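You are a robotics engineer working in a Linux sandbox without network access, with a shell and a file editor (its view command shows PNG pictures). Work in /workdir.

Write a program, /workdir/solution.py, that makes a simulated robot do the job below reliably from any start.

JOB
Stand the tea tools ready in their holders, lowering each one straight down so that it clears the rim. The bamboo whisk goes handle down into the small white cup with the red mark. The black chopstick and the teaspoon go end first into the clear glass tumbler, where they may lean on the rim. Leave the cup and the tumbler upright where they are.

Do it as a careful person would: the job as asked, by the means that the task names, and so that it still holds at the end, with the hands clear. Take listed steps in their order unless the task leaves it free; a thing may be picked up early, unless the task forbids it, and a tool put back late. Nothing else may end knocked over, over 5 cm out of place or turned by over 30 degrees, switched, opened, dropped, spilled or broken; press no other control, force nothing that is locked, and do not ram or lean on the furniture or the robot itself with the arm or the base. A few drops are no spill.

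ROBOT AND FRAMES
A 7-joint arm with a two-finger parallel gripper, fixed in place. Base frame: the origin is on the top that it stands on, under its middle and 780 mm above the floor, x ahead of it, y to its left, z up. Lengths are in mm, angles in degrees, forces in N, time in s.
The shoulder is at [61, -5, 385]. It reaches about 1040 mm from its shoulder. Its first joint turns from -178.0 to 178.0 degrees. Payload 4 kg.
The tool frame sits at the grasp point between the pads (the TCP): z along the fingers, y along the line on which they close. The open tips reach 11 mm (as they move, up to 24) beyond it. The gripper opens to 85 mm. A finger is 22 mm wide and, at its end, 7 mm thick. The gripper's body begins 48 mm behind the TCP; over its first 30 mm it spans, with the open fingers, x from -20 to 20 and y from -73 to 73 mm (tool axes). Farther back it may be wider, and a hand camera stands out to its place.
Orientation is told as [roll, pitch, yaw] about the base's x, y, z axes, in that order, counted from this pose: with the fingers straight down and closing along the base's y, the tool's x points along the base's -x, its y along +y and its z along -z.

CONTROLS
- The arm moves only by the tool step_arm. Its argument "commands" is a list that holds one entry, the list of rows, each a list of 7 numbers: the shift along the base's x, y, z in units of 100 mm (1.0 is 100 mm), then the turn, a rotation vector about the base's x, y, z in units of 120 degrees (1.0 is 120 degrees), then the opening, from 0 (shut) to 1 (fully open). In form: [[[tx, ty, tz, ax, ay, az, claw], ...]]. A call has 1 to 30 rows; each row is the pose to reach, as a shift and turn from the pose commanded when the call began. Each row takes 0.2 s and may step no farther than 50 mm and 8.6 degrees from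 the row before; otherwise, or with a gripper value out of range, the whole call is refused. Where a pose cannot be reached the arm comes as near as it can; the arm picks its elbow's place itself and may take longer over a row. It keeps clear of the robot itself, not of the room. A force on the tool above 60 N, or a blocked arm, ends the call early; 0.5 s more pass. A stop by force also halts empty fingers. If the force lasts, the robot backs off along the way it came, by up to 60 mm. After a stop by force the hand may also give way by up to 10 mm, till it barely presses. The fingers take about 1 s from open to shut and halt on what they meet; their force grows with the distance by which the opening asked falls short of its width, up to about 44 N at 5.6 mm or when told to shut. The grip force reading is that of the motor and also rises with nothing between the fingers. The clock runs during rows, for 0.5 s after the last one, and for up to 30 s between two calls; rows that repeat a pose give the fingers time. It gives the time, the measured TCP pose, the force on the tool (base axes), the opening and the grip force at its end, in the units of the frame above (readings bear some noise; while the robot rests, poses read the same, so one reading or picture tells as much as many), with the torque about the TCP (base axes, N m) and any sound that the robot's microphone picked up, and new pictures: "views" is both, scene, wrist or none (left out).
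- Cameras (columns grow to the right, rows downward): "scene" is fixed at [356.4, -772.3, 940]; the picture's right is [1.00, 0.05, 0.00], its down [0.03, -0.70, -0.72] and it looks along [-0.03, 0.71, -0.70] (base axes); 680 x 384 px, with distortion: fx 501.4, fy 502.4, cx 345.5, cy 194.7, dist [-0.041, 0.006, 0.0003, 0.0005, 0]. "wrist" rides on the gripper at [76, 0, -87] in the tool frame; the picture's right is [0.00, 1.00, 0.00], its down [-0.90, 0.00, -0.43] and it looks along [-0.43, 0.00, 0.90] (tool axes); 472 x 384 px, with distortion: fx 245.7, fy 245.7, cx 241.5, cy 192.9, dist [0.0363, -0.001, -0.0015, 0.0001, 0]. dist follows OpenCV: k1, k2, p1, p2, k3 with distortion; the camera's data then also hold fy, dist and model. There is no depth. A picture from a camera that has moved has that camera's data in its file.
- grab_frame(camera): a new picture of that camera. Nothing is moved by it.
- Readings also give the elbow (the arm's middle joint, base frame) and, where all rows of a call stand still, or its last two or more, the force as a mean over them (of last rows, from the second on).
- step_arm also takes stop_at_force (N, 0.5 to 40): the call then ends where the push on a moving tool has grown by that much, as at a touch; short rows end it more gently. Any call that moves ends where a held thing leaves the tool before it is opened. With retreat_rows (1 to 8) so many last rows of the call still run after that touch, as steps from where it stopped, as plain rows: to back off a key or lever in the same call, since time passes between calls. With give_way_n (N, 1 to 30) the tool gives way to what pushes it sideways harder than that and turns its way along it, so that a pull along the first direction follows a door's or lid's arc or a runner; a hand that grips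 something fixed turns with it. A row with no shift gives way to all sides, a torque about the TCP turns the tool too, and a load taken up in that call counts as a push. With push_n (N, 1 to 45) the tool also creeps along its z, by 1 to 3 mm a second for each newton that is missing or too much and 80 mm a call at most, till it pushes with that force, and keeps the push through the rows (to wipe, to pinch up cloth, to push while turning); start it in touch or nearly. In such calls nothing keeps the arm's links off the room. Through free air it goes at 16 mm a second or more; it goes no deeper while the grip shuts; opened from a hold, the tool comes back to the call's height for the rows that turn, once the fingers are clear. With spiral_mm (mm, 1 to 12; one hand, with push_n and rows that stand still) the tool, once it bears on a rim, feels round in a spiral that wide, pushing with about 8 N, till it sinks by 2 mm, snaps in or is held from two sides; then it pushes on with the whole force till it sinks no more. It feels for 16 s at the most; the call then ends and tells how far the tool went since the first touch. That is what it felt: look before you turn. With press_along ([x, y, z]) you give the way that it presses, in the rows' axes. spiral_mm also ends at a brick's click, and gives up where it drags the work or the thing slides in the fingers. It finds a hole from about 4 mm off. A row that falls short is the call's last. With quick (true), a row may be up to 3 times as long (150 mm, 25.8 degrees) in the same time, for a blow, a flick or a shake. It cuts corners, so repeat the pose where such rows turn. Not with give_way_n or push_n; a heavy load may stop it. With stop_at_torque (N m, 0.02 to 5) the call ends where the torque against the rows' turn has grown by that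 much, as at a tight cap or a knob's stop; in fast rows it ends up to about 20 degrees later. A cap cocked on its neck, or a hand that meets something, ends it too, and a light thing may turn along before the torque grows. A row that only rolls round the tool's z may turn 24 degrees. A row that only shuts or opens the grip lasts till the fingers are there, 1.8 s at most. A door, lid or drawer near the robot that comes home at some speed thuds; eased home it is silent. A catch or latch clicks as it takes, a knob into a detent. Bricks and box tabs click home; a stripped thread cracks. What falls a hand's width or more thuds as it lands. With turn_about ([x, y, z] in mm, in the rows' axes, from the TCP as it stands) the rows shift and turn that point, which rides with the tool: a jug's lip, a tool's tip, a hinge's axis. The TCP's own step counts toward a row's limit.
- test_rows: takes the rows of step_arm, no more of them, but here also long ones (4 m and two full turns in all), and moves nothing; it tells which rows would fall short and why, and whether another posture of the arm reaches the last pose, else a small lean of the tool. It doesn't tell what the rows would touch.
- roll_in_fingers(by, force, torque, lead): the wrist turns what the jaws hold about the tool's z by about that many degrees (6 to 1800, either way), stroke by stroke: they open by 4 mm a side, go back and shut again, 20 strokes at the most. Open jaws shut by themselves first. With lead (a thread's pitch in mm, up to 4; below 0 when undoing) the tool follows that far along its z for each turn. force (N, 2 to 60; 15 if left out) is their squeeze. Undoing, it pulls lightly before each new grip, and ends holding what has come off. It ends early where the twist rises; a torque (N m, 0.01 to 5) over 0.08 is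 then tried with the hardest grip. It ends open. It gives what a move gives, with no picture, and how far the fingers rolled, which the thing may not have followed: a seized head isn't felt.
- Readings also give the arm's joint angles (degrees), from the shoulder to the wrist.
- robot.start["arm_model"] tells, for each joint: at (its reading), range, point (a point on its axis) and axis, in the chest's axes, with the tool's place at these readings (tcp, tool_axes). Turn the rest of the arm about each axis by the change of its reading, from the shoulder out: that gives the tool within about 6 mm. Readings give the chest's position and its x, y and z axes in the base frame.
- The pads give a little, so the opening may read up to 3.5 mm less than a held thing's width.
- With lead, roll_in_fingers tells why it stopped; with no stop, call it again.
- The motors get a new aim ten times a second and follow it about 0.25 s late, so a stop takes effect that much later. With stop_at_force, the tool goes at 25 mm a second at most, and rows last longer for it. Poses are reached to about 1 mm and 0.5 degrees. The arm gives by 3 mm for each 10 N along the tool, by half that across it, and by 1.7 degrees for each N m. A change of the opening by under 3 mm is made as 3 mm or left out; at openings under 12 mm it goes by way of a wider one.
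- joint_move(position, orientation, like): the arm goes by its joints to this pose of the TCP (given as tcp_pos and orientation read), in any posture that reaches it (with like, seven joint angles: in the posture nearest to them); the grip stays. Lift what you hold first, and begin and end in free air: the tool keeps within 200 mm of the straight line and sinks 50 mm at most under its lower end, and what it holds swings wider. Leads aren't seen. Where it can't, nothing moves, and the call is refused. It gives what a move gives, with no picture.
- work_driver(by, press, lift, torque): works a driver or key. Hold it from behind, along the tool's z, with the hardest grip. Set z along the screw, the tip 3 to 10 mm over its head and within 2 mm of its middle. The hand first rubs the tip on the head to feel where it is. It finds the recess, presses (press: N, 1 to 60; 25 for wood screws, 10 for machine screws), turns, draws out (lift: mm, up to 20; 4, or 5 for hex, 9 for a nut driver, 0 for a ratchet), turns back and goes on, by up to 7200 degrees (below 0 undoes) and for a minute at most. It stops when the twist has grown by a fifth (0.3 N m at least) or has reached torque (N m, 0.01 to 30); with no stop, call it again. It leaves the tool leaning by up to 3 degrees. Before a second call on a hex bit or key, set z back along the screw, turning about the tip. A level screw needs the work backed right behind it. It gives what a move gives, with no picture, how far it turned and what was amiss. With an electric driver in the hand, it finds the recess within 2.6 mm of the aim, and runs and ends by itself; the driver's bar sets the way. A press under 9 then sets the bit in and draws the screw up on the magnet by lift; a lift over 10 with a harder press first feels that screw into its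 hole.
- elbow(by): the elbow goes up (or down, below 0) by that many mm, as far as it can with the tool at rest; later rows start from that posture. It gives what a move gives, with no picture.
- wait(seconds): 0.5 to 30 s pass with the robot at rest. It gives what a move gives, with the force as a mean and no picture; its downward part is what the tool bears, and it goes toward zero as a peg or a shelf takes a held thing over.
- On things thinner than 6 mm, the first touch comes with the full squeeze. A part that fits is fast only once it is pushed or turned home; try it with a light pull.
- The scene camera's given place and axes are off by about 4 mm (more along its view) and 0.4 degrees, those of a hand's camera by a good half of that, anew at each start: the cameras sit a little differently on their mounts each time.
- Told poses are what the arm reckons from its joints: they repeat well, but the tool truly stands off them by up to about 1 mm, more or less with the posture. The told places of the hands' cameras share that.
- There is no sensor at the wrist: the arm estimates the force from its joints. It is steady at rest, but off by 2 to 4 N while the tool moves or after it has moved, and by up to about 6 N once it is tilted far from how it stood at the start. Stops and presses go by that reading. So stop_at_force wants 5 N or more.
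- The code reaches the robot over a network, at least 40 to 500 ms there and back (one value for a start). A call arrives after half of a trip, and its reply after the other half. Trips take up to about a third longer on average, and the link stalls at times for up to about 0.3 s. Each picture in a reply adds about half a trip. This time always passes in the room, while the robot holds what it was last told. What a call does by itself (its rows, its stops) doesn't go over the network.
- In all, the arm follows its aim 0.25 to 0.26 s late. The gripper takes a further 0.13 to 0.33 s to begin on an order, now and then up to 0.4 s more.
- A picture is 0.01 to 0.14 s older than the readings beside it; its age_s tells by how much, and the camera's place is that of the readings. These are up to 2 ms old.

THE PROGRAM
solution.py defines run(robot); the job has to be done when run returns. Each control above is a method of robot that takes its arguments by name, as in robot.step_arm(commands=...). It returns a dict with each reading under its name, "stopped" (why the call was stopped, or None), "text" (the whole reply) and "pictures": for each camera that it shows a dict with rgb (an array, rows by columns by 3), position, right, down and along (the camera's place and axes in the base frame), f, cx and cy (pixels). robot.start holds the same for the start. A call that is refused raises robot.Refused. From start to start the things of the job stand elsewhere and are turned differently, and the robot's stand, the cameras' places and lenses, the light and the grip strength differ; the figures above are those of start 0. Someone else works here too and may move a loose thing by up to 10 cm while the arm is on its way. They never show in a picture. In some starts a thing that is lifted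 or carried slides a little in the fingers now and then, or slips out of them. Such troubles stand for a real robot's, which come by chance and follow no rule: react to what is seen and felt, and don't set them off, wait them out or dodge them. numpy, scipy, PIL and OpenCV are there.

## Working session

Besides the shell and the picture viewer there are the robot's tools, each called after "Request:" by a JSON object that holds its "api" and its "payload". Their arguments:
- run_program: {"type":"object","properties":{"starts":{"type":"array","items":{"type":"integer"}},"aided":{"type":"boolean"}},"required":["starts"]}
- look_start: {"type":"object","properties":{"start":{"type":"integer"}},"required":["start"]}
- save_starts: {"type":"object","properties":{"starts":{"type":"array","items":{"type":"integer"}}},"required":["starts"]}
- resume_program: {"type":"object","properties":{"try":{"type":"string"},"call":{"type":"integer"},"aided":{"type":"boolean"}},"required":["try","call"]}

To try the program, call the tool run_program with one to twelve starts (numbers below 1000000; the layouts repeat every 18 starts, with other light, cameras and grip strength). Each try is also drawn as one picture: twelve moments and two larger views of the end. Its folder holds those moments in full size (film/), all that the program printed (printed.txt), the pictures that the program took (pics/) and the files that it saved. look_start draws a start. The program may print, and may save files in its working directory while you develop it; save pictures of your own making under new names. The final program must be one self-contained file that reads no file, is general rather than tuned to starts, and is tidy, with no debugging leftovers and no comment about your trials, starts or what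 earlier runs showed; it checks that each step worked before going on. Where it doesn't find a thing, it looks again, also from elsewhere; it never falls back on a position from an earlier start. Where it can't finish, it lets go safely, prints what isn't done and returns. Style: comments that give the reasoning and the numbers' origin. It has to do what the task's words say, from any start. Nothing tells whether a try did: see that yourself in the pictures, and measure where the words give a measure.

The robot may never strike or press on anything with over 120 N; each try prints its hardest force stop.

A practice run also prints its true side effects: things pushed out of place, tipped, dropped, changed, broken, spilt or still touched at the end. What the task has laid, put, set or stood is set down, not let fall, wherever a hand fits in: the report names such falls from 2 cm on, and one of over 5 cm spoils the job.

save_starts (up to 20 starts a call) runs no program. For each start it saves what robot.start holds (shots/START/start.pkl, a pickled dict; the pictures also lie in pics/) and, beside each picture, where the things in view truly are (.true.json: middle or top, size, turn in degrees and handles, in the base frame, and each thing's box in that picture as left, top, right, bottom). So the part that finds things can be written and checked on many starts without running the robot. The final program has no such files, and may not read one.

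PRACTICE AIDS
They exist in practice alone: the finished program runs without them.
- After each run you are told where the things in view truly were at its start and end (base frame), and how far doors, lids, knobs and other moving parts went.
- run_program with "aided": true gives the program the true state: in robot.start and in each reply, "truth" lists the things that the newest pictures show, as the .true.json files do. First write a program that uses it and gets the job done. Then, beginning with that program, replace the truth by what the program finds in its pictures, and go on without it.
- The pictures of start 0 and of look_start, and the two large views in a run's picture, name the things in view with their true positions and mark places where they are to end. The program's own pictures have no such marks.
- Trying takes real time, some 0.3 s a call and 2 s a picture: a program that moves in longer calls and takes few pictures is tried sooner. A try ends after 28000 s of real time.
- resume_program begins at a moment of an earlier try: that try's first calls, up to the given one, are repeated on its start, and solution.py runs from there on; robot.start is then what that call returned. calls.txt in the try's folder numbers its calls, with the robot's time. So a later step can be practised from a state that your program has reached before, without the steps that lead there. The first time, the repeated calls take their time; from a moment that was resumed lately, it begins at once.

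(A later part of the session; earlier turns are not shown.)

```bash
cd /workdir; ls; ls src dev runs; wc -l src/*; cat src/a_head.py src/b_things.py src/c_arm.py
```

```text
__pycache__
dev
old
pics
runs
shots
solution.py
src
start0
dev:
aided_run.py
base.py
build.sh
common.py
crops.py
dump.py
exp_hand.py
exp_spoon.py
hand.py
hand2.py
ik.py
layouts.pkl
layouts.py
load.py
logtail.py
looks.py
m0.png
m1.png
m2.png
maps.py
mont.py
o1.txt
o2.txt
plantest.py
replay.py
ringtest.py
s0.png
stub.py
sub.py
survey_run.py
t1.py
t2.py
t3.py
t4.py
t5.py
t6.py
t7.py
t8.py
t9.py
tooltest.py
v.png
v2.png
w0.png
wf.pkl

runs:
002_start0
003_start18
004_start18
005_start18
006_start12
007_start20
007_start21
007_start22
007_start26
007_start31
007_start32
007_start33
007_start35
008_start8
009_start37
009_start39
009_start41
009_start43
009_start46
009_start49
010_start54
010_start56
010_start59
011_start56

src:
a_head.py
b_things.py
c_arm.py
d_plan.py
e_see.py
g_look.py
h_job.py
  100 src/a_head.py
   85 src/b_things.py
  189 src/c_arm.py
  312 src/d_plan.py
  299 src/e_see.py
  146 src/g_look.py
  131 src/h_job.py
 1262 total
"""Stand the whisk in the small cup, then the chopstick and the teaspoon in the tumbler.

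The hand camera sweeps the counter, and shapes of known size are matched to its pictures.
Each tool is then handled in a loop of look, plan, move and look again, so a tool that was
shifted, upturned or lost from the fingers is simply found and taken anew.

Lengths are in mm and angles in degrees, in the base frame; the counter is the plane z = 0.
A hand pose is (x, y, z, heading, tilt, lean). The heading is the way that the camera's side of
the hand faces; it is not wrapped, as it also tells how the wrist is wound. The tilt swings the
fingers from straight down toward the heading, and the lean swings them to the left of it.
Most functions take whole arrays of poses or points, so that many options are weighed at once.
"""
import copy
import itertools
from collections import Counter
from contextlib import suppress
from dataclasses import dataclass, replace
from functools import cache, cached_property

import cv2
import numpy as np
from scipy import ndimage, optimize
from scipy.spatial.transform import Rotation

UP = np.array([0.0, 0.0, 1.0])


# ---------------------------------------------------------------- geometry

def level(heading):
    """The level unit vector at this heading."""
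    angle = np.radians(heading)
    return np.stack([np.cos(angle), np.sin(angle), 0 * angle], -1)


def bearing(vector):
    return np.degrees(np.arctan2(vector[..., 1], vector[..., 0]))


def wrap(angle):
    return (angle + 180) % 360 - 180


def norm(vector):
    return np.linalg.norm(vector, axis=-1)


def dot(a, b):
    return np.einsum("...i,...i", a, b)


def unit(vector):
    return vector / norm(vector)[..., None]


def axes(pose):
    """The hand's x, y and z axes, as columns."""
    angles = pose[..., [3, 5, 4]] * [1, 1, -1]
    turn = Rotation.from_euler("ZXY", angles.reshape(-1, 3), degrees=True)
    return turn.as_matrix().reshape(*angles.shape, 3) * [1, -1, -1]


def turn_between(old, new):
    """The rotation vector that takes the old axes to the new ones."""
    return Rotation.from_matrix(new @ old.swapaxes(-1, -2)).as_rotvec(degrees=True)


def shifted(pose, shift):
    return pose + np.concatenate([shift, 0 * shift], -1)


def raised(pose, by):
    return shifted(pose, np.multiply.outer(by, UP))


def way(*poses):
    """The poses in a row; arrays of poses give as many ways."""
    return np.stack(np.broadcast_arrays(*poses), -2)


def subdivide(ways, shift, turn):
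    """The ways, without their first pose, in steps of at most this shift and turn."""
    poses, steps = np.moveaxis(ways, -2, 0), []
    for a, b in zip(poses, poses[1:]):
        count = max(norm((b - a)[..., :3]).max() / shift, abs(b - a)[..., 3:].sum(-1).max() / turn, 1)
        steps.extend(np.linspace(a, b, int(np.ceil(count)) + 1)[1:])
    return way(*steps)


def rods(*rows):
    """Balls (x, y, z, radius) that fill rods (start, end, radius) and their mirror images in y."""
    balls = np.vstack([np.linspace((*a, r), (*b, r), int(norm(np.subtract(b, a)) / (r + 4)) + 2) for a, b, r in rows])
    return np.unique(np.vstack([balls, balls * [1, -1, 1, 1]]), axis=0)


def carried(points, poses):
    """Where points that are set out in the hand's axes come to be at each of the poses."""
    return poses[..., None, :3] + points[:, :3] @ axes(poses).swapaxes(-1, -2)


# ---------------------------------------------------------------- the things

# Outlines as (distance from the foot, radius), measured on the things. The foot of a tool is
# the end that should go down: the whisk's handle, the chopstick's tip, the spoon's bowl.
OUTLINES = {
    "whisk": ((0, 10.5), (52, 11), (75, 23), (95, 29), (108, 26)),
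    "chopstick": ((0, 1.8), (115, 2.8), (230, 3.5)),
    "teaspoon": ((0, 2), (6, 9), (15, 13.5), (25, 14.5), (36, 12), (47, 3), (70, 3), (132, 4.7), (140, 3)),
    "cup": ((0, 24), (45, 26)),
    "tumbler": ((0, 35), (92, 40)),
    "cup stack": ((0, 32), (105, 49), (198, 49)),
    "mixing bowl": ((0, 70), (50, 112), (98, 135)),
    "tea bowl": ((0, 40), (25, 60), (59, 62)),
    "dish": ((0, 25), (25, 42)),
}
HOLDERS = {"whisk": "cup", "chopstick": "tumbler", "teaspoon": "tumbler"}  # the job, in its order
FLOORS = {"cup": 5.0, "tumbler": 12.0}  # height of a holder's inner floor
WALL = 2.5  # thickness of a holder's wall
RESTING = {"chopstick": 3.0, "teaspoon": 6.0}  # height of the axis of a tool that lies
# (distance from the foot, height) that the pads must get under to hold a tool that lies; a spoon arches.
WAISTS = {"chopstick": OUTLINES["chopstick"], "teaspoon": ((55, 9.5), (128, 0))}
FAR = 75  # distances beyond this are of no interest


@cache
def distance_table(name):
    """Distances to a thing by (along its axis + FAR, out from its axis); holders are hollow."""
    outline = np.array(OUTLINES[name])
    along, out = np.mgrid[-FAR:outline[-1, 0] + FAR, :outline[:, 1].max() + FAR]
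    depth = np.interp(along, *outline.T, left=-1, right=-1) - out
    return ndimage.distance_transform_edt((depth < 0) | ((depth > WALL) & (along > FLOORS.get(name, np.inf))))


@dataclass(frozen=True, eq=False)
class Thing:
    """A thing's place: its foot and the unit vector from there to its other end."""

    name: str
    foot: np.ndarray
    axis: np.ndarray
    flipped: bool = False  # the other end counts as the foot

    @property
    def length(self):
        return OUTLINES[self.name][-1][0]

    @property
    def middle(self):
        return self.at(self.length / 2)

    @property
    def plumb(self):
        """On either end: a whisk topples from 14 degrees on, so one that leans less will settle upright."""
        return abs(self.axis[2]) > np.cos(np.radians(13))

    def at(self, along):
        return self.foot + np.multiply.outer(along, self.axis)

    def radius(self, along):
        return np.interp(self.length - along if self.flipped else along, *np.transpose(OUTLINES[self.name]))

    def beside(self, points):
        """How far the points are from an upright vessel, seen from above."""
        return norm((points - self.foot)[..., :2]) - self.radius(self.length)

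    def other_way(self):
        return Thing(self.name, self.at(self.length), -self.axis, not self.flipped)

    def distance(self, points):
        if self.flipped:
            return self.other_way().distance(points)
        table, offset = distance_table(self.name), points - self.foot
        along = offset @ self.axis
        out = np.sqrt(abs(dot(offset, offset) - along ** 2))
        return table[np.clip(along + FAR + 0.5, 0, len(table) - 1).astype(int),
                     np.minimum(out + 0.5, table.shape[1] - 1).astype(int)]


def lying_whisk(middle, heading):
    """A whisk on its side, crown toward the heading: it rests on its handle's end and its crown."""
    slope = np.arctan((29 - 10.5) / 95)
    axis = np.cos(slope) * level(heading) + np.sin(slope) * UP
    return Thing("whisk", np.r_[(middle - 54 * axis)[:2], 10.5], axis)


# ---------------------------------------------------------------- the arm

OPEN = 85.0
CLEAR_Z = 240.0  # over the tallest things: the cup stack, and the chopstick once it is in the tumbler
WRIST = 310.0  # from the TCP back to the wrist's middle, by the arm model


class Setback(Exception):
    """A step did not work out; the caller looks again and makes a new attempt."""


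def finger_reach(width):
    """How far the tips stand beyond the TCP: they swing on links of 57, from 11 (open) to 24."""
    return min(24.0, np.sqrt(57.2 ** 2 - (width / 2 - 5) ** 2) - 32)


@cache
def hand_balls(width):
    """The hand at this opening, measured in side views of it."""
    pad, tip = width / 2, finger_reach(width)
    knuckle = (9, min(54 + 0.17 * width, 60), -64 - 0.3 * width)
    return rods(
        *[((x, pad + 3, tip - 3), (x, pad + 3, tip - 34), 4) for x in (-8, 8)],  # pads
        ((0, pad + 6, tip - 10), (0, pad + 6, tip - 42), 7),  # their backs
        *[((x, pad + 24, tip - 51), (x, *knuckle[1:]), 8) for x in (-9, 9)],  # outer links
        *[((x, pad + 6, tip - 46), (x, 13, -77), 8) for x in (-12, 12)],  # inner links
        ((0, 8, -68), (0, 22, -88), 20),  # palm
        *[((x, 0, -115), (x, y, -115), 12) for x, y in ((-20, 20), (0, 28), (20, 20))],  # the body's edge
        ((0, 0, -142), (0, 0, -260), 41),  # body
        ((0, 0, -285), (0, 0, -WRIST - 25), 50),  # wrist
        ((-43, 0, -97), (-43, 0, -112), 17),  # plug
        ((82, 0, -102), (82, 0, -102), 20),  # hand camera
        ((45, 0, -122), (62, 0, -113), 8),  # its strut
        *[((x, 10, -156), (x, 32, -156), 17) for x in (48, 66)])  # the arm's own camera housing


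def lowest(pose):
    """The height of the hand's lowest point, whatever its opening."""
    balls = np.vstack([hand_balls(0), hand_balls(OPEN)])
    return (carried(balls, pose)[..., 2] - balls[:, 3]).min(-1)


def overhead(pose):
    """The pose over this one at which the hand can travel over all things."""
    return raised(pose, np.maximum(CLEAR_Z - lowest(pose), 0))


class Kinematics:
    """Foretells the joint angles along ways: the arm moves its joints as little as it can."""

    def __init__(self, start):
        self.model = {key: np.array(value, float) for key, value in start["arm_model"].items()}
        self.chest = np.array(start["chest position"]), np.array(start["chest axes"]).T
        self.shoulder = self.forward(self.model["at"][None])[2][0, 1]

    def forward(self, joints):
        """For rows of joint angles: the TCP, the tool's axes, and each joint's point and axis."""
        model, shift = self.model, self.chest[0]
        turn = np.tile(self.chest[1], (len(joints), 1, 1))
        points, spins = [], []
        for point, axis, angles in zip(model["point"], model["axis"], (joints - model["at"]).T):
            points.append(turn @ point + shift)
            spins.append(turn @ axis)
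            turn = turn @ Rotation.from_rotvec(np.outer(angles, axis), degrees=True).as_matrix()
            shift = points[-1] - turn @ point
        return turn @ model["tcp"] + shift, turn @ model["tool_axes"].T, np.stack(points, 1), np.stack(spins, 1)

    def follow(self, joints, ways):
        """The joints at each way's end, and the least room to a joint's end along it."""
        joints, room = np.tile(joints, (len(ways), 1)), np.full(len(ways), np.inf)
        low, high = self.model["range"].T
        for poses in np.moveaxis(subdivide(ways, 60, 20), 1, 0):
            aim = axes(poses)
            for _ in range(2):
                tcp, tool, points, spins = self.forward(joints)
                effect = np.concatenate([np.cross(spins, tcp[:, None] - points) / 1000, spins], 2)
                error = np.c_[(poses[:, :3] - tcp) / 1000, np.radians(turn_between(tool, aim))]
                step = effect @ np.linalg.solve(effect.swapaxes(1, 2) @ effect + 1e-6 * np.eye(6), error[..., None])
                joints += np.degrees(step[..., 0])
            # A straight elbow is where the reach ends, so it counts as an end 10 degrees early.
            room = np.c_[room, joints - low, high - joints, joints[:, 3] - 12].min(1)
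            # No good either: a step that does not settle, or an elbow that comes down to the things.
            room[(abs(step).max((1, 2)) > 0.14) | (points[:, 3, 2] < CLEAR_Z + 125)] = -1
        return joints, room


class Arm:
    """Moves the hand through poses, and keeps track of the pose last commanded."""

    def __init__(self, robot):
        self.robot = robot
        self.kinematics = Kinematics(robot.start)
        self.reading = robot.start
        self.width = min(self.reading["opening"], OPEN)
        self.trail = []  # the poses passed since the fingers last moved
        # With the last joint at zero, the camera's side of the hand faces away from the shoulder.
        self.adopt_reading(self.outward(self.measured[0]) + self.joints[6])

    @property
    def joints(self):
        return np.array(self.reading["joint angles"], float)

    @property
    def measured(self):
        """The TCP and the tool's axes as last read."""
        turn = Rotation.from_euler("xyz", self.reading["orientation"], degrees=True)
        return np.array(self.reading["tcp_pos"]), turn.as_matrix() * [-1, 1, -1]

    @property
    def holding(self):
        """Whether something keeps the fingers from the opening that was asked."""
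        return self.reading["opening"] > self.width + 1

    def outward(self, point):
        return bearing(point[..., :3] - self.kinematics.shoulder)

    def windings(self, poses):
        """(index, whole turns to add) for each way to wind the wrist to one of these poses.

        The last joint turns 175 either way, and the elbow adds a little to that.
        """
        turns = 360 * np.arange(-2, 3)
        index, which = np.nonzero(abs((poses[:, 3] - self.outward(poses))[:, None] + turns) < 195)
        return index, np.outer(turns[which], [0, 0, 0, 1, 0, 0])

    def adopt_reading(self, about):
        """After a stop, rows count from where the arm stands; about is a heading near to it."""
        tcp, tool = self.measured
        heading, lean, tilt = Rotation.from_matrix(tool * [1, -1, -1]).as_euler("ZXY", degrees=True)
        self.pose = np.r_[tcp, about + wrap(heading - about), -tilt, lean]

    def rows(self, poses):
        shift, turn = poses[:, :3] - self.pose[:3], turn_between(axes(self.pose), axes(poses))
        return [np.c_[shift / 100, turn / 120, np.full(len(poses), self.width / OPEN)].tolist()]

    def move(self, *poses, speed=200.0, feel=None):
        """Go through the poses at this speed (mm/s). With feel (N), tell whether a touch ended it."""
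        steps = subdivide(way(self.pose, *poses), speed * 0.2, min(8.0, speed / 15))
        options = {"stop_at_force": feel} if feel else {}
        # 20 rows of 8 degrees stay under the half turn at which a rotation vector wraps.
        for part in np.split(steps, range(20, len(steps), 20)):
            rows = self.rows(part)
            if not feel and "would fall short" in self.robot.test_rows(commands=rows):
                raise Setback("the way is out of reach")
            self.reading = self.robot.step_arm(commands=rows, **options)
            tcp, tool = self.measured
            astray = norm(tcp - part[-1, :3]) > 5 or norm(turn_between(tool, axes(part[-1]))) > 3
            if self.reading["stopped"] or astray or "out of reach" in self.reading["text"]:
                self.adopt_reading(part[len(part) // 2, 3])
                self.trail.extend(part[:abs(part - self.pose).sum(1).argmin()])
                if feel and "force" in str(self.reading["stopped"]):
                    return True
                raise Setback(f"the move ended early ({self.reading['stopped'] or 'out of reach'})")
            self.pose = part[-1]
            self.trail.extend(part)
        return False

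    def grip(self, width):
        if width != self.width:
            self.width, self.trail = width, [self.pose]
            self.reading = self.robot.step_arm(commands=self.rows(way(*[self.pose] * 3)))

    def crossings(self, goals):
        """Ways up and over the things to above the goals, with their last joints and their room.

        Where the straight way strains a joint, the hand does its turning at half reach instead.
        """
        start, goals, shoulder = overhead(self.pose), overhead(goals), self.kinematics.shoulder
        options = []
        for pull in (0, 1):
            inner = [shifted(pose, pull * (shoulder + 480 * level(self.outward(pose)) - pose[..., :3]) * [1, 1, 0])
                     for pose in (start, goals)]
            ways = way(self.pose, start, *inner, goals)
            options.append((ways, *self.kinematics.follow(self.joints, ways)))
        better = (options[0][2] < 8) & (options[1][2] > options[0][2])
        for straight, pulled in zip(*options):
            straight[better] = pulled[better]
        return options[0]

    def travel(self, goal):
        ways, _, _ = self.crossings(goal[None])
        self.move(*ways[0, 1:])

    def raise_elbow(self):
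        """The elbow drifts sideways as the hand turns; on top it leaves the joints most room."""
        if abs(self.joints[2]) > 15:
            self.reading = self.robot.elbow(by=300)
```

```bash
cd /workdir; cat src/d_plan.py
```

```text
# ---------------------------------------------------------------- planning

LEAST_GAP, GOOD_GAP = 3.0, 20.0  # things are placed to about 3, so a smaller gap may be none
LEAST_ROOM, GOOD_ROOM = 2.0, 15.0  # degrees left to a joint's end


def penalty(value, least, good):
    """Nothing from good on, 10 at least, and ruled out below that."""
    return np.where(value < least, np.inf, 10 * (np.maximum(good - value, 0) / (good - least)) ** 2)


def gaps(balls, ways, things):
    """For each way, the least gap between the things and balls that ride along it."""
    centres = carried(balls, ways).reshape(-1, 3)
    distance = np.full(len(centres), float(FAR))
    x, y, z = centres.T.astype(np.float32, order="C")
    for thing in things:
        ends, wide = thing.at([0, thing.length]), FAR + max(radius for _, radius in OUTLINES[thing.name])
        low, high = ends.min(0) - wide, ends.max(0) + [wide, wide, FAR]
        near = np.flatnonzero((x > low[0]) & (x < high[0]) & (y > low[1]) & (y < high[1]) & (z < high[2]))
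        distance[near] = np.minimum(distance[near], thing.distance(centres[near]))
    return (distance.reshape(*ways.shape[:-1], -1) - balls[:, 3]).min((-1, -2))


def column(poses, height):
    """The ways straight up from the poses."""
    return raised(poses[..., None, :], np.linspace(0, height, int(height / 25) + 2))


@dataclass(frozen=True)
class Grasp:
    """How a tool sits in the hand.

    A held tool has a pose like the hand's, with its foot in the place of the TCP and the way from
    its top to its foot in the place of the fingers: tilt 0 is upright, 90 is lying foot ahead.
    """

    thing: Thing
    along: float  # from the foot to where the hand's axis crosses the tool's
    depth: float  # how far beyond the TCP that crossing is
    bend: float  # the hand's tilt less the tool's
    skew: float = 0.0  # the hand's lean less the tool's

    @property
    def width(self):
        return 2 * self.thing.radius(self.along)

    @property
    def spread(self):
        """The opening for coming and going: it leaves 8 a side, twice what the camera may be off."""
        return 2 * round(self.width / 2) + 16

    @cached_property
    def balls(self):
        along = np.arange(2, self.thing.length, 7)
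        radii = self.thing.radius(along)
        thick = np.minimum(radii, 5 if self.thing.name == "teaspoon" else along + 4)  # a spoon is flat
        return rods(*[((0, 0, -s), (0, r - t, -s), t) for s, r, t in zip(along, radii, thick)])

    @cached_property
    def fan(self):
        """The room that the tool takes up if it slides round in the fingers, by up to 16 degrees."""
        turns, pivot = Rotation.from_euler("y", [[-16], [-8], [0], [8], [16]], degrees=True), -self.along * UP
        return np.vstack([np.c_[turn.apply(self.balls[:, :3] - pivot) + pivot, self.balls[:, 3]] for turn in turns])

    def hand(self, pose):
        hand = pose + [0, 0, 0, 0, self.bend, self.skew]
        return shifted(hand, -self.along * axes(pose)[..., 2] - self.depth * axes(hand)[..., 2])

    def placed(self, pose):
        thing = replace(self.thing, foot=pose[:3], axis=-axes(pose)[:, 2])
        return thing.other_way() if thing.flipped else thing

    def leaving(self, hand):
        """The hand's way out from this pose: backward off a stick, and then up."""
        back = shifted(hand, -axes(hand)[..., 2] * (0 if self.thing.name == "whisk" else 40))
        return way(hand, back, overhead(back))


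def resting_pose(thing, heading, lean=0.0):
    """A tool's pose where it rests, seen by a hand of about this heading."""
    if not thing.plumb:
        heading += wrap(2 * (bearing(thing.axis) - heading)) / 2
    return np.r_[thing.foot, heading, np.degrees(np.arctan2(-thing.axis @ level(heading), thing.axis[2])), lean]


def stick_grasps(thing):
    """(cost, grasp, the tool's pose) for the chopstick or the spoon.

    The hand has to swing by a right angle, so it takes the tool tilted 30 degrees one way and
    ends 60 the other way. It takes it well up from the foot, to stay over the tumbler's rim, and
    with the lowest corner of the pads on the counter. Either end may go first. The camera sees
    best from the foot's side, and a lean, which lifts one pad, is only for tight spots.
    """
    best, least = (136, 100) if thing.name == "chopstick" else (92, 68)
    for tool, extra in ((thing, 0), (thing.other_way(), 1 if thing.name == "chopstick" else 6)):
        for along, tilt, side in itertools.product(range(least, best + 37, 12), range(0, 60, 10), (1, -1)):
            if max(tool.radius(along + np.array([-13, 13]))) > 6:
                continue  # the spoon's bowl gives no hold
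            angle = np.radians(tilt)
            depth = finger_reach(0) - (RESTING[thing.name] - 11 * np.sin(angle)) / np.cos(angle)
            grasp = Grasp(tool, along, depth, side * (tilt - 90))
            cost = extra + ((along - best) / 25) ** 2 + ((tilt - 25) / 18) ** 2 + 3 * (side < 0)
            corner = tool.at(along + (10 * side if tilt else 10))
            waist = np.interp(norm(corner - thing.foot), *np.transpose(WAISTS[thing.name]))
            for lean in (0, -5, 5, -10, 10, -15, 15):
                # Leaning, the hand rests on the outer edge of one open finger, 21 from the other pad when shut.
                bite = penalty(waist - 21 * abs(np.sin(np.radians(lean))), 0.5, 4)
                yield cost + bite + abs(lean) / 5, grasp, resting_pose(tool, bearing(-side * tool.axis), lean)


def whisk_grasps(whisk):
    """(cost, grasp, the tool's pose) for the whisk.

    The handle has to go into the cup, so the whisk is held by its crown, where that is widest and
    round enough to be taken aslant. One that stands on its crown is taken by the handle instead,
    to be laid down first.
    """
    crown = max(OUTLINES["whisk"], key=lambda point: point[1])[0]
    if whisk.plumb and whisk.axis[2] > 0:
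        for tilt, lean in itertools.product(range(-30, 50, 10), (0, -9, 9, -17, 17)):
            grasp = Grasp(whisk, crown, 5.0, tilt, lean)
            for heading in range(0, 360, 20):
                yield (tilt / 25) ** 2 + (lean / 8) ** 2, grasp, resting_pose(whisk, heading)
    elif whisk.plumb:
        tool = whisk.other_way()
        for tilt, heading in itertools.product((-45, -55, -65, -75), range(0, 360, 15)):
            yield ((tilt + 55) / 15) ** 2, Grasp(tool, 80.0, 12.0, tilt), resting_pose(tool, heading)
    else:
        for side, tilt in itertools.product((1, -1), range(0, 60, 10)):
            pose = resting_pose(whisk, bearing(-side * whisk.axis))
            yield ((tilt - 35) / 20) ** 2 + (side < 0), Grasp(whisk, crown, 6.0, side * tilt - pose[4]), pose


@dataclass(frozen=True, eq=False)
class Plan:
    """The tool's poses: it is carried along route, sinks to down, leans to final and is let go."""

    cost: float
    grasp: Grasp
    route: np.ndarray
    down: np.ndarray
    final: np.ndarray


class Planner:
    """Chooses a grasp, a way and a place that the arm reaches and that keep off all else."""

    def __init__(self, arm, scene, tool, holder):
        self.arm, self.scene, self.tool, self.holder = arm, scene, tool, holder
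        self.others = [thing for thing in scene.things() if thing.name not in (tool.name, holder.name)]
        self.things = [*self.others, holder]
        self.places = cache(self.places)

    def hand_cost(self, ways, width):
        """The cost of the hand's nearness to things along the ways, and of its first pose's reach."""
        first, balls = ways[..., 0, :], hand_balls(width)
        body = balls[balls[:, 2] < -25]
        # Flat things such as gloves, up to 16 high, are not mapped: all behind the fingers stays over that.
        over = carried(body, first)[..., 2] - body[:, 3] - 16 * (body[:, 2] < -80)
        gap = np.minimum(gaps(balls, ways, self.things), over.min(-1))
        wrist = first[..., :3] - WRIST * axes(first)[..., 2]
        # The room beyond the work is not mapped, so the wrist should not swing out into it.
        spare = np.maximum(norm(first[..., :2]), 620) + 60 - norm(wrist[..., :2])
        # The two long links, 420 and 315, put the wrist 250 to 730 from the shoulder.
        reach = 240 - abs(norm(wrist - self.arm.kinematics.shoulder) - 490)
        return penalty(gap, LEAST_GAP, GOOD_GAP) + penalty(spare, 0, 50) + penalty(reach, 0, 10)

    def winding_cost(self, hands):
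        return ((hands[..., 3] - self.arm.outward(hands)) / 150) ** 2

    def picks(self):
        """(cost, grasp, the tool's pose) for each grasp that the hand can come down to."""
        options = (whisk_grasps if self.tool.name == "whisk" else stick_grasps)(self.tool)
        for grasp, group in itertools.groupby(options, lambda option: option[1]):
            costs, _, starts = map(np.array, zip(*group))
            hands = grasp.hand(starts)
            costs = costs + self.hand_cost(column(hands, 180), grasp.spread)
            for i, turns in zip(*self.arm.windings(hands)):
                if np.isfinite(costs[i]):
                    yield costs[i] + self.winding_cost(hands[i] + turns), grasp, starts[i] + turns

    def in_cup(self):
        return np.zeros(24), np.array([(*self.holder.at(FLOORS["cup"]), h, 0, 0) for h in range(0, 360, 15)])

    def in_tumbler(self, grasp):
        """For each heading, the spots where the tool sinks farthest from the wall and what is in it."""
        floor = self.holder.at(FLOORS["tumbler"])
        shifts = [(0, 0), *itertools.product((9, 17), range(0, 360, 45))]
        downs = np.array([[(*floor + out * level(h + turn), h, 0, 0) for out, turn in shifts]
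                          for h in range(0, 360, 15)])
        sinking = raised(downs[..., None, :], np.arange(20, 100, 12))
        costs = (penalty(gaps(grasp.balls, sinking, [self.holder]), 4, 18)
                 + penalty(gaps(grasp.balls, sinking, self.others), -4, 10))
        rows, best = np.arange(len(downs))[:, None], np.argsort(costs, 1, kind="stable")[:, :2]
        return costs[rows, best].ravel(), downs[rows, best].reshape(-1, 6)

    def on_counter(self, grasp):
        """Free spots for a whisk that has to be gripped anew: lying if it is held by the handle."""
        downs = []
        for spot, heading in itertools.product(self.scene.free_spots(self.things, self.tool.middle), range(0, 360, 30)):
            whisk = lying_whisk(spot, heading).other_way() if grasp.thing.flipped else Thing("whisk", spot, UP)
            downs.append(resting_pose(whisk, heading))
        downs = np.array(downs)
        return 8 + penalty(gaps(grasp.balls, downs[:, None], self.things), 10, 60), downs

    def places(self, grasp):
        """The costs and the tool's poses of the places that leave the hand room."""
        if self.tool.name != "whisk":
            costs, downs = self.in_tumbler(grasp)
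        elif grasp.thing.flipped:
            costs, downs = self.on_counter(grasp)
        elif self.tool.plumb:
            costs, downs = self.in_cup()
        else:
            costs, downs = map(np.concatenate, zip(self.in_cup(), self.on_counter(grasp)))
        hands = grasp.hand(downs)
        costs = costs + self.hand_cost(column(hands, 100), grasp.spread)
        index, turns = self.arm.windings(hands)
        return costs[index] + self.winding_cost(hands[index] + turns), downs[index] + turns

    def route(self, grasp, start, down, joints):
        """(cost, the tool's poses, the joints at down): low and over the counter, in case it slips."""
        above = raised(down, self.holder.length + 24 - FLOORS[self.holder.name])
        extra, swerve = np.array(list(itertools.product((0, 20, 55, 100, 165), range(-180, 181, 60)))).T
        first, last = raised(start, above[2] - start[2] + extra), raised(above, extra)
        middle = shifted((first + last) / 2, np.outer(swerve, level(bearing(down - start) + 90)))
        across = subdivide(way(first, middle, last), 25, 12)
        centres = carried(np.array([[0, 0, -self.tool.length / 2]]), across)[..., 0, :]
        routes = way(start, first, *np.moveaxis(across, 1, 0), above)
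        joints, room = self.arm.kinematics.follow(joints, grasp.hand(subdivide(way(
            start, start, first, middle, last, down), 60, 20)))
        gap = np.minimum(gaps(grasp.fan, across, self.things),
                         gaps(hand_balls(grasp.spread), grasp.hand(across), self.things))
        costs = (extra / 30 + abs(swerve) / 90 + 10 * np.mean(~self.scene.on_counter(centres), 1)
                 + penalty(gap, LEAST_GAP + 8, GOOD_GAP) + penalty(room, LEAST_ROOM, GOOD_ROOM))
        best = costs.argmin()
        return costs[best], routes[best], joints[best]

    def leanings(self, grasp, down):
        """(cost, the tool's pose) for ways to lean it in the tumbler, so that it does not topple there.

        A tool comes to rest with its foot at the wall and its stem on the rim across from it. The
        hand takes it most of that way and stops short of both, so as not to push the light glass.
        The chopstick is best turned toward or from the arm and away from the spoon: the hand has to
        come from the side with the spoon, and then the spoon's flat faces it.
        """
        holder, floor = self.holder, FLOORS["tumbler"]
        yield (6.0 if self.tool.name == "chopstick" else 2.0), down  # the spoon's middle would sink by just 10
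        foot_room = holder.radius(floor) - WALL - grasp.thing.radius(15) - 6
        rim_room = holder.radius(holder.length) - WALL - 6
        for toward, share in itertools.product(range(0, 360, 30), (1, 0.5, 0)):
            foot = down[:3] + share * (holder.at(floor) - foot_room * level(toward) - down[:3])
            axis = unit(holder.at(holder.length) + rim_room * level(toward) - foot)
            angles = -np.arcsin(axis @ level(down[3])), np.arctan2(-axis @ level(down[3] + 90), axis[2])
            cost = 1 - share
            if self.tool.name == "chopstick":
                spoon = next((thing for thing in self.others if thing.name == "teaspoon"), holder)
                cost += 3 * (1 - share) + 3 * (level(toward) @ level(self.arm.outward(foot) + 90)) ** 2
                cost += penalty(norm((foot + 200 * axis - spoon.middle)[:2]), 0, 160)
            yield cost, np.r_[foot, down[3], np.degrees(angles)]

    def release(self, grasp, down, joints):
        """(cost, the tool's pose) for letting go, with a clear way out."""
        options = self.leanings(grasp, down) if self.holder.name == "tumbler" else [(0.0, down)]
        costs, finals = map(np.array, zip(*options))
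        leaning, out = subdivide(way(down, finals), 8, 8), grasp.leaving(grasp.hand(finals))
        hands = np.concatenate([grasp.hand(leaning), subdivide(out, 25, 20)], 1)
        _, room = self.arm.kinematics.follow(joints, np.concatenate([hands[:, :1], out], 1))
        costs = (costs + penalty(gaps(hand_balls(grasp.spread), hands, self.things), LEAST_GAP, GOOD_GAP) / 2
                 + penalty(gaps(grasp.balls, leaning, self.others), -4, 4) + penalty(room, LEAST_ROOM, GOOD_ROOM))
        return costs.min(), finals[costs.argmin()]

    def delivery(self, cost, grasp, start, joints):
        """Plans for the two most promising places, for a tool that is held at start."""
        costs, downs = self.places(grasp)
        costs, downs = costs[np.isfinite(costs)], downs[np.isfinite(costs)]
        height = self.holder.length
        ways = subdivide(way(start, start, raised(start, height), raised(downs, height), downs), 60, 20)
        _, room = self.arm.kinematics.follow(joints, grasp.hand(ways))
        costs = costs + abs(downs[:, 3] - start[3]) / 120
        for i in np.argsort(costs + penalty(room, -1, GOOD_ROOM) * 3)[:2]:
            route_cost, route, there = self.route(grasp, start, downs[i], joints)
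            if np.isfinite(route_cost):
                release_cost, final = self.release(grasp, downs[i], there)
                yield Plan(cost + costs[i] + route_cost + release_cost, grasp, route, downs[i], final)

    def plan(self):
        """The best plan for the whole move. Grasps are worked out in the order of their promise."""
        picks = [(cost + self.places(grasp)[0].min(), cost, grasp, start) for cost, grasp, start in self.picks()]
        picks = sorted((pick for pick in picks if np.isfinite(pick[0])), key=lambda pick: pick[0])[:300]
        best, tried = Plan(np.inf, *[None] * 4), Counter()
        if picks:
            hands = np.array([grasp.hand(start) for _, _, grasp, start in picks])
            ways = np.concatenate([self.arm.crossings(hands)[0], hands[:, None]], 1)
            joints, room = self.arm.kinematics.follow(self.arm.joints, ways)
            strain = penalty(room, LEAST_ROOM, GOOD_ROOM)
            promise = strain + [pick[0] for pick in picks]
            for i in np.argsort(promise):
                if promise[i] >= best.cost - 3 or tried.total() >= (6 if best.grasp else 40):
                    break
                _, cost, grasp, start = picks[i]
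                kind = grasp.thing.flipped, grasp.bend, grasp.skew, start[3] // 180
                if tried[kind] < (1 if best.grasp else 2):
                    tried[kind] += 1
                    plans = self.delivery(cost + strain[i], grasp, start, joints[i])
                    best = min([best, *plans], key=lambda plan: plan.cost)
        if not best.grasp:
            raise Setback("there is no clear way to take it to its place")
        return best
```

```bash
cd /workdir; cat src/e_see.py
```

```text
# ---------------------------------------------------------------- pictures

def blur(image, sigma):
    return cv2.GaussianBlur(np.float32(image), (0, 0), sigma)


def ramp(value, low, high):
    return np.clip((value - low) / (high - low), 0, 1)


class View:
    """A picture, which tells what it shows at any point in space."""

    def __init__(self, picture):
        self.picture = picture
        self.eye = np.array(picture["position"], float)
        self.axes = np.array([picture[key] for key in ("right", "down", "along")], float).T
        self.rgb = np.float32(picture["rgb"])
        self.open = np.ones(self.rgb.shape[:2], np.float32)

    def without(self, centres, radii):
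        """The same view with these balls blanked out."""
        view = copy.copy(self)
        view.open = self.open.copy()
        for pixel, radius, depth in zip(self.pixels(centres), radii, (centres - self.eye) @ self.axes[:, 2]):
            if depth > 15:
                cv2.circle(view.open, pixel.round().astype(int).tolist(), round(self.picture["f"] * radius / depth), 0, -1)
        return view

    def remount(self, error):
        """Allow for a camera that sits off its told place by this shift and turn, in its own axes."""
        self.eye = self.eye + self.axes @ error[:3]
        self.axes = self.axes @ Rotation.from_rotvec(error[3:], degrees=True).as_matrix()

    def pixels(self, points):
        x, y, z = np.moveaxis(np.float32(points - self.eye) @ np.float32(self.axes), -1, 0)
        x, y = (np.clip(side / np.maximum(z, 1), -1.5, 1.5) for side in (x, y))
        k1, k2, p1, p2, k3 = map(float, self.picture["dist"])
        r2 = x * x + y * y
        scale = 1 + r2 * (k1 + r2 * (k2 + r2 * k3)) + 2 * (p1 * y + p2 * x)
        return np.stack([(x * scale + p2 * r2) * self.picture["f"] + self.picture["cx"],
                         (y * scale + p1 * r2) * self.picture["fy"] + self.picture["cy"]], -1, dtype=np.float32)

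    def sample(self, image, points):
        """The image at the points, and how well they are seen: not blanked out, and not too far."""
        pixels = self.pixels(points)
        seen = cv2.remap(self.open, pixels, None, cv2.INTER_LINEAR)
        pixel_size = norm(points - self.eye) / self.picture["f"]
        values = cv2.remap(image, pixels, None, cv2.INTER_LINEAR, borderMode=cv2.BORDER_REPLICATE)
        return values, seen * ramp(pixel_size, 2.9, 1.5)

    @cached_property
    def hue(self):
        """Green against red, which shadows leave alone: about 0 on wood, 0.3 on bamboo, 0.6 on grey."""
        red, green, blue = np.moveaxis(np.log(blur(self.rgb, 0.8) + 6), -1, 0)
        wood = (red - blue > 0.8) & (red - green > 0.3) & (self.rgb[..., 0] > 90)
        return green - red - (np.median((green - red)[wood]) if wood.mean() > 0.02 else -0.55)

    @cached_property
    def cues(self):
        """Maps from 0 to 1 of what is: narrow and dark, narrow and not wood, bamboo, finely hatched."""
        size = int(42 * self.picture["f"] / max(self.eye[2], 100)) | 1  # wider than the spoon's bowl
        window = np.ones((size, size), np.uint8)
        light = np.log(self.rgb[..., :2].mean(-1) + 15)
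        dark = cv2.morphologyEx(np.log(blur(self.rgb[..., 0], 0.7) + 10), cv2.MORPH_BLACKHAT, window)
        foreign = self.hue - cv2.morphologyEx(blur(self.hue, 2), cv2.MORPH_OPEN, window)
        grain = blur(abs(light - cv2.medianBlur(light, 5)), 0.8)
        noise = np.median(grain[self.open > 0])
        return np.float32(np.dstack([
            ramp(dark, 0.1, 0.9), ramp(foreign, 0.08, 0.35),
            ramp(self.hue, 0, 0.22) * ramp(self.hue, 0.55, 0.4),
            blur(ramp(grain, 1.5 * noise, 3 * noise + 0.02), 1)]))


def counter_grid(centre, span, step):
    """Points on the counter, up to span from the centre in x (rows) and y (columns)."""
    x, y = np.mgrid[-span:span + 1:step, -span:span + 1:step]
    return np.dstack([x + centre[0], y + centre[1], 0 * x])


def spacing(grid):
    return grid[1, 0, 0] - grid[0, 0, 0]


def averaged(samples):
    """The mean of (values, weights) over views. It is pulled toward 0 where they see little."""
    total, weight = 0, 0.25
    for values, seen in samples:
        total, weight = total + values * seen, weight + seen
    return total / weight


def mount_error(views, grid):
    """The shift and turn of the hand camera at which the views agree best on marks in the wood."""
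    def flattened(view):
        light, seen = view.sample(np.log(view.rgb[..., 1] + 10), grid)
        wood = blur((abs(view.sample(view.hue, grid)[0]) < 0.15) & (seen > 0.15), 5) > 0.8
        return view, np.uint8(128 + 127 * np.tanh(8 * (blur(light, 0.8) - blur(light, 4)))), wood

    def effect(view, points):
        """How the points seem to move on the counter with each of the error's six numbers."""
        sight = (points - view.eye)[:, None]
        moves = np.concatenate([view.axes.T + 0 * sight, np.cross(np.radians(view.axes.T), sight)], 1)
        return (moves - sight * moves[..., 2:] / sight[..., 2:])[..., :2]

    effects, misses = [np.zeros((6, 2))], [np.zeros(2)]
    for (one, flat, wood), (other, other_flat, other_wood) in itertools.combinations(map(flattened, views), 2):
        marks = cv2.goodFeaturesToTrack(flat, 40, 0.01, 8, mask=np.uint8(wood & other_wood), blockSize=7)
        if marks is not None:
            found, good, _ = cv2.calcOpticalFlowPyrLK(flat, other_flat, marks, None, winSize=(17, 17), maxLevel=1)
            columns, rows = marks[good > 0].astype(int).T
            effects.extend(effect(one, grid[rows, columns]) - effect(other, grid[rows, columns]))
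            misses.extend((found - marks)[good > 0][:, ::-1] * spacing(grid))
    effects, misses, error = np.array(effects), np.array(misses), np.zeros(6)
    prior = np.diag(10 / np.repeat([2.5, 0.25], 3) ** 2)  # the error's told size, with the weight of 10 marks
    for tolerance in np.geomspace(8, 0.8, 15):  # glints and shadows wander, and drop out as this narrows
        trust = 1 / (1 + (norm(error @ effects - misses) / tolerance) ** 2) ** 2
        error = np.linalg.solve(np.einsum("n,nik,njk", trust, effects, effects) + prior,
                                np.einsum("n,nik,nk", trust, effects, misses))
    return error


# ---------------------------------------------------------------- finding round things

def rim_scores(views, name, grid):
    """For each grid point, the share of a rim about it that the views show as an edge.

    The views are laid on the plane at the rim's height, where they agree on the rim alone. An
    edge's direction is kept as a complex number of twice its angle, so that its sign is left out.
    """
    (height, radius), step = OUTLINES[name][-1], spacing(grid)
    field, weight = 0, 0
    for view in views:
        rgb, seen = view.sample(blur(view.rgb, 0.4 * step), grid + height * UP)
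        dx, dy = np.gradient(blur(np.log(rgb + 25), 0.6), axis=(0, 1))
        edges = ((dx + 1j * dy) ** 2).sum(-1)
        field = field + seen * edges / (blur(abs(edges), 1.5) + (0.03 * step) ** 2)
        weight = weight + seen
    offsets = counter_grid((0, 0), step * int(1.2 * radius / step), step) @ [1, 1j, 0]
    ring = np.exp(-((abs(offsets) - radius + 1) / (1 + radius / 40)) ** 2)
    turned = ring * np.exp(2j * np.angle(offsets))
    real, imaginary, weight = (cv2.filter2D(np.float32(image), -1, kernel / ring.sum(), borderType=cv2.BORDER_CONSTANT)
                               for image, kernel in ((field.real, turned.real), (field.imag, turned.imag), (weight, ring)))
    return (real + imaginary) / (weight + 0.4)


def rim_fits(views, name, grid, others):
    """(score, thing) for the places that look most like its rim, best first, and clear of the others."""
    scores, radius = rim_scores(views, name, grid), OUTLINES[name][-1][1]
    smooth = blur(scores, 2 / spacing(grid))  # a rim has two edges, which gives the score a flat top
    for other in others:
        smooth[other.beside(grid) < 0.6 * radius] = 0
    while True:
        best = np.unravel_index(smooth.argmax(), smooth.shape)
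        yield scores[best], Thing(name, grid[best], UP)
        smooth[norm(grid - grid[best]) < 1.8 * radius] = 0


# ---------------------------------------------------------------- finding the tools

# How much each of a view's cues tells of a tool.
LOOKS = {"whisk": (0.3, 0, 0.3, 0.4), "chopstick": (0.75, 0.25, 0, 0), "teaspoon": (0.5, 0.5, 0, 0)}


def signs(views, name, points):
    """How much the views show of the tool's cues at the points."""
    return averaged(view.sample(view.cues @ np.float32(LOOKS[name]), points) for view in views)


def stick_scores(views, name, feet, directions, margin):
    """How well a stick stands out from what is on both sides of it, and ends where it should."""
    model = Thing(name, 0 * UP, UP)
    along = np.arange(-26, model.length + 30, 4)
    radius, within = model.radius(along), (along > 0) & (along < model.length)
    centres = feet[:, None] + along[:, None] * directions[:, None]
    samples = []
    for view in views:
        side, image = unit(np.cross(directions[:, None], centres - view.eye)), view.cues @ np.float32(LOOKS[name])
        (left, right, far_left, far_right), seen = zip(*(
            view.sample(image, centres + side * sign * out[:, None])
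            for out in (np.maximum(radius - margin, 0), radius + margin) for sign in (1, -1)))
        samples.append((np.minimum(left - far_left, right - far_right), np.min(seen, 0)))
    # Thick parts count more, which tells a chopstick's ends apart.
    weight = np.minimum(radius, 6) * np.minimum(sum(seen for _, seen in samples) + 0.15, 1)
    parts = np.transpose([along < 46, along > 46] if name == "teaspoon" else [np.isfinite(along)])
    scores = (averaged(samples) * weight * np.where(within, 1, -1)) @ parts / ((weight * within) @ parts)
    # A spoon needs both bowl and handle, unless it stands: its bowl then mirrors the wood around it.
    return np.where(abs(directions[:, 2]) > 0.6, scores[:, -1], (scores.mean(1) + scores.min(1)) / 2)


@cache
def whisk_skin():
    """Points on the whisk and their normals, with z along its axis from the foot."""
    model = Thing("whisk", 0 * UP, UP)
    along = np.linspace(0, model.length, 14)
    radius, slope = model.radius(along), (model.radius(along + 2) - model.radius(along - 2)) / 4
    radius[[0, -1]] *= 0.7  # the first and last rings lie on the end faces
    slope[[0, -1]] = 99, -99
    outward = level(np.arange(0, 360, 30) + 15 * np.arange(14)[:, None])
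    points = outward * radius[:, None, None] + along[:, None, None] * UP
    return points.reshape(-1, 3), unit(outward - slope[:, None, None] * UP).reshape(-1, 3)


def whisk_scores(views, feet, directions, margin):
    """How well the outline of a bamboo handle and a hatched crown shows, with a black band between."""
    points, normals = whisk_skin()
    parts = np.eye(2)[(points[:, 2] > 54).astype(int)]
    looks = parts @ [(0, 0, 0.4, 0), (0, 0, 0.4, 0.7)]
    side, around = unit(np.cross(directions, [0.6, 0.5, 0.62])), level(np.arange(0, 360, 20))
    frames = np.stack([side, np.cross(directions, side), directions], 1)
    inner, outer, band = (feet[:, None] + probes @ frames for probes in (
        points - margin * normals, points + margin * normals, 13 * around + 55 * UP))
    outlines, bands = [], []
    for view in views:
        (inside, seen), (outside, seen_too) = view.sample(view.cues, inner), view.sample(view.cues, outer)
        # The outline is where the skin is seen edge on. An end face is so all over, and counts less.
        edge_on = np.exp(-(dot(unit(inner - view.eye), normals @ frames) / 0.25) ** 2) * (1 - 0.75 * normals[:, 2] ** 2)
        shown = edge_on * seen * seen_too + 1e-6
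        outlines.append(((dot(inside - outside, looks) * shown) @ parts / (shown @ parts),
                         shown @ parts / (edge_on @ parts + 0.1)))
        cues, seen = view.sample(view.cues, band)
        facing = ramp(dot(unit(view.eye - band), around @ frames), -0.6, 0)
        bands.append((dot(cues[..., 0], facing) / facing.sum(1), seen.min(1)))
    return 1.5 * averaged(outlines).sum(1) * averaged(bands)


def fit_scores(views, name, feet, directions, margin=2.5):
    """From 0 to 1 for each place of a tool; the views are probed this far on both sides of its outline."""
    if name == "whisk":
        return whisk_scores(views, feet, directions, margin)
    return stick_scores(views, name, feet, directions, margin)


def refined(views, tool, free):
    """(score, tool) at the best fit nearby. Its lower end stays at its height; if it is free, the other need not."""
    random = np.random.default_rng(0)
    for size in 4 * 0.75 ** np.arange(9):
        shifts, slides, turns = random.normal(0, size, (3, 40, 3)) * (np.arange(40) > 0)[:, None]
        shifts += slides[:, :1] * tool.axis * tool.length / 60  # a long thing is least sure along itself
        directions = Rotation.from_rotvec(turns * (1 if free else UP) * 2 / tool.length).apply(tool.axis)
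        shifts[:, 2] = (abs(directions[:, 2]) - abs(tool.axis[2])) * tool.length / 2
        feet = tool.middle + shifts - directions * tool.length / 2
        scores = fit_scores(views, tool.name, feet, directions)
        tool = Thing(tool.name, feet[scores.argmax()], directions[scores.argmax()])
    return scores.max(), tool


def resting_ways(name):
    """The ways for a tool to rest on the counter with its middle over the origin, in groups."""
    if name == "whisk":
        return [[Thing(name, 0 * UP, UP)], [Thing(name, 108 * UP, -UP)],
                [lying_whisk(0 * UP, heading) for heading in range(0, 360, 15)]]
    half = OUTLINES[name][-1][0] / 2
    return [[Thing(name, RESTING[name] * UP - half * level(heading), level(heading))
             for heading in np.arange(0, 360, 250 / half)]]


def places_on_counter(views, name, grid, allowed):
    """Groups of (feet, directions) to try: each way to rest, about the points that show the tool's cues."""
    for group in resting_ways(name):
        shown = signs(views, name, grid + group[0].middle) * allowed
        # A crest either way keeps a line's whole length, but only the middle of a blot.
        shown *= (shown == ndimage.maximum_filter(shown, (1, 5))) | (shown == ndimage.maximum_filter(shown, (5, 1)))
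        spots = grid.reshape(-1, 3)[np.argsort(-shown, axis=None)[:500]]
        feet, directions = np.array([(tool.foot, tool.axis) for tool in group]).swapaxes(0, 1)
        yield (spots[:, None] + feet).reshape(-1, 3), np.tile(directions, (len(spots), 1))


def places_in_holder(name, holder):
    """(feet, directions) to try: from the holder's floor through its mouth, and for a stick either way up."""
    def rings(height, shares):
        reach = holder.radius(height) - WALL - OUTLINES[name][0][1]
        return np.vstack([holder.at(height) + share * reach * level(np.arange(0, 360, 300 / (share * reach + 0.5)))
                          for share in shares])

    mouths = rings(holder.length, (0, 0.4, 0.9) if name == "whisk" else (0.95,))  # a stick cannot stand free
    feet, mouths = np.array(list(itertools.product(rings(FLOORS[holder.name], (0, 0.4, 0.7, 1)), mouths))).swapaxes(0, 1)
    directions = unit(mouths - feet)
    if name == "whisk":
        return feet, directions
    return np.vstack([feet, feet + OUTLINES[name][-1][0] * directions]), np.vstack([directions, -directions])


def best_fits(views, name, feet, directions, vessels, free):
    """(score, tool) for the best few of these places that lie apart and in no vessel, each fitted closely."""
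    cores = feet[:, None] + OUTLINES[name][-1][0] * np.linspace(0.05, 0.95, 12)[:, None] * directions[:, None]
    batches = np.array_split(cores, len(cores) // 20000 + 1)  # OpenCV's limit on rows
    promise = np.concatenate([signs(views, name, batch).mean(1) for batch in batches])
    for vessel in vessels:
        promise[(norm((cores - vessel.foot)[..., :2]) < vessel.radius(cores[..., 2]) - 4).any(1)] = -1
    keep = np.argsort(-promise)[:np.clip(np.sum(promise >= 0), 1, 1000)]
    feet, directions = feet[keep], directions[keep]
    scores = fit_scores(views, name, feet, directions, margin=4)
    for _ in range(4):
        best = scores.argmax()
        yield refined(views, Thing(name, feet[best], directions[best]), free)
        scores[(norm(feet - feet[best]) < 30) & (directions @ directions[best] > 0.95)] = -np.inf
```

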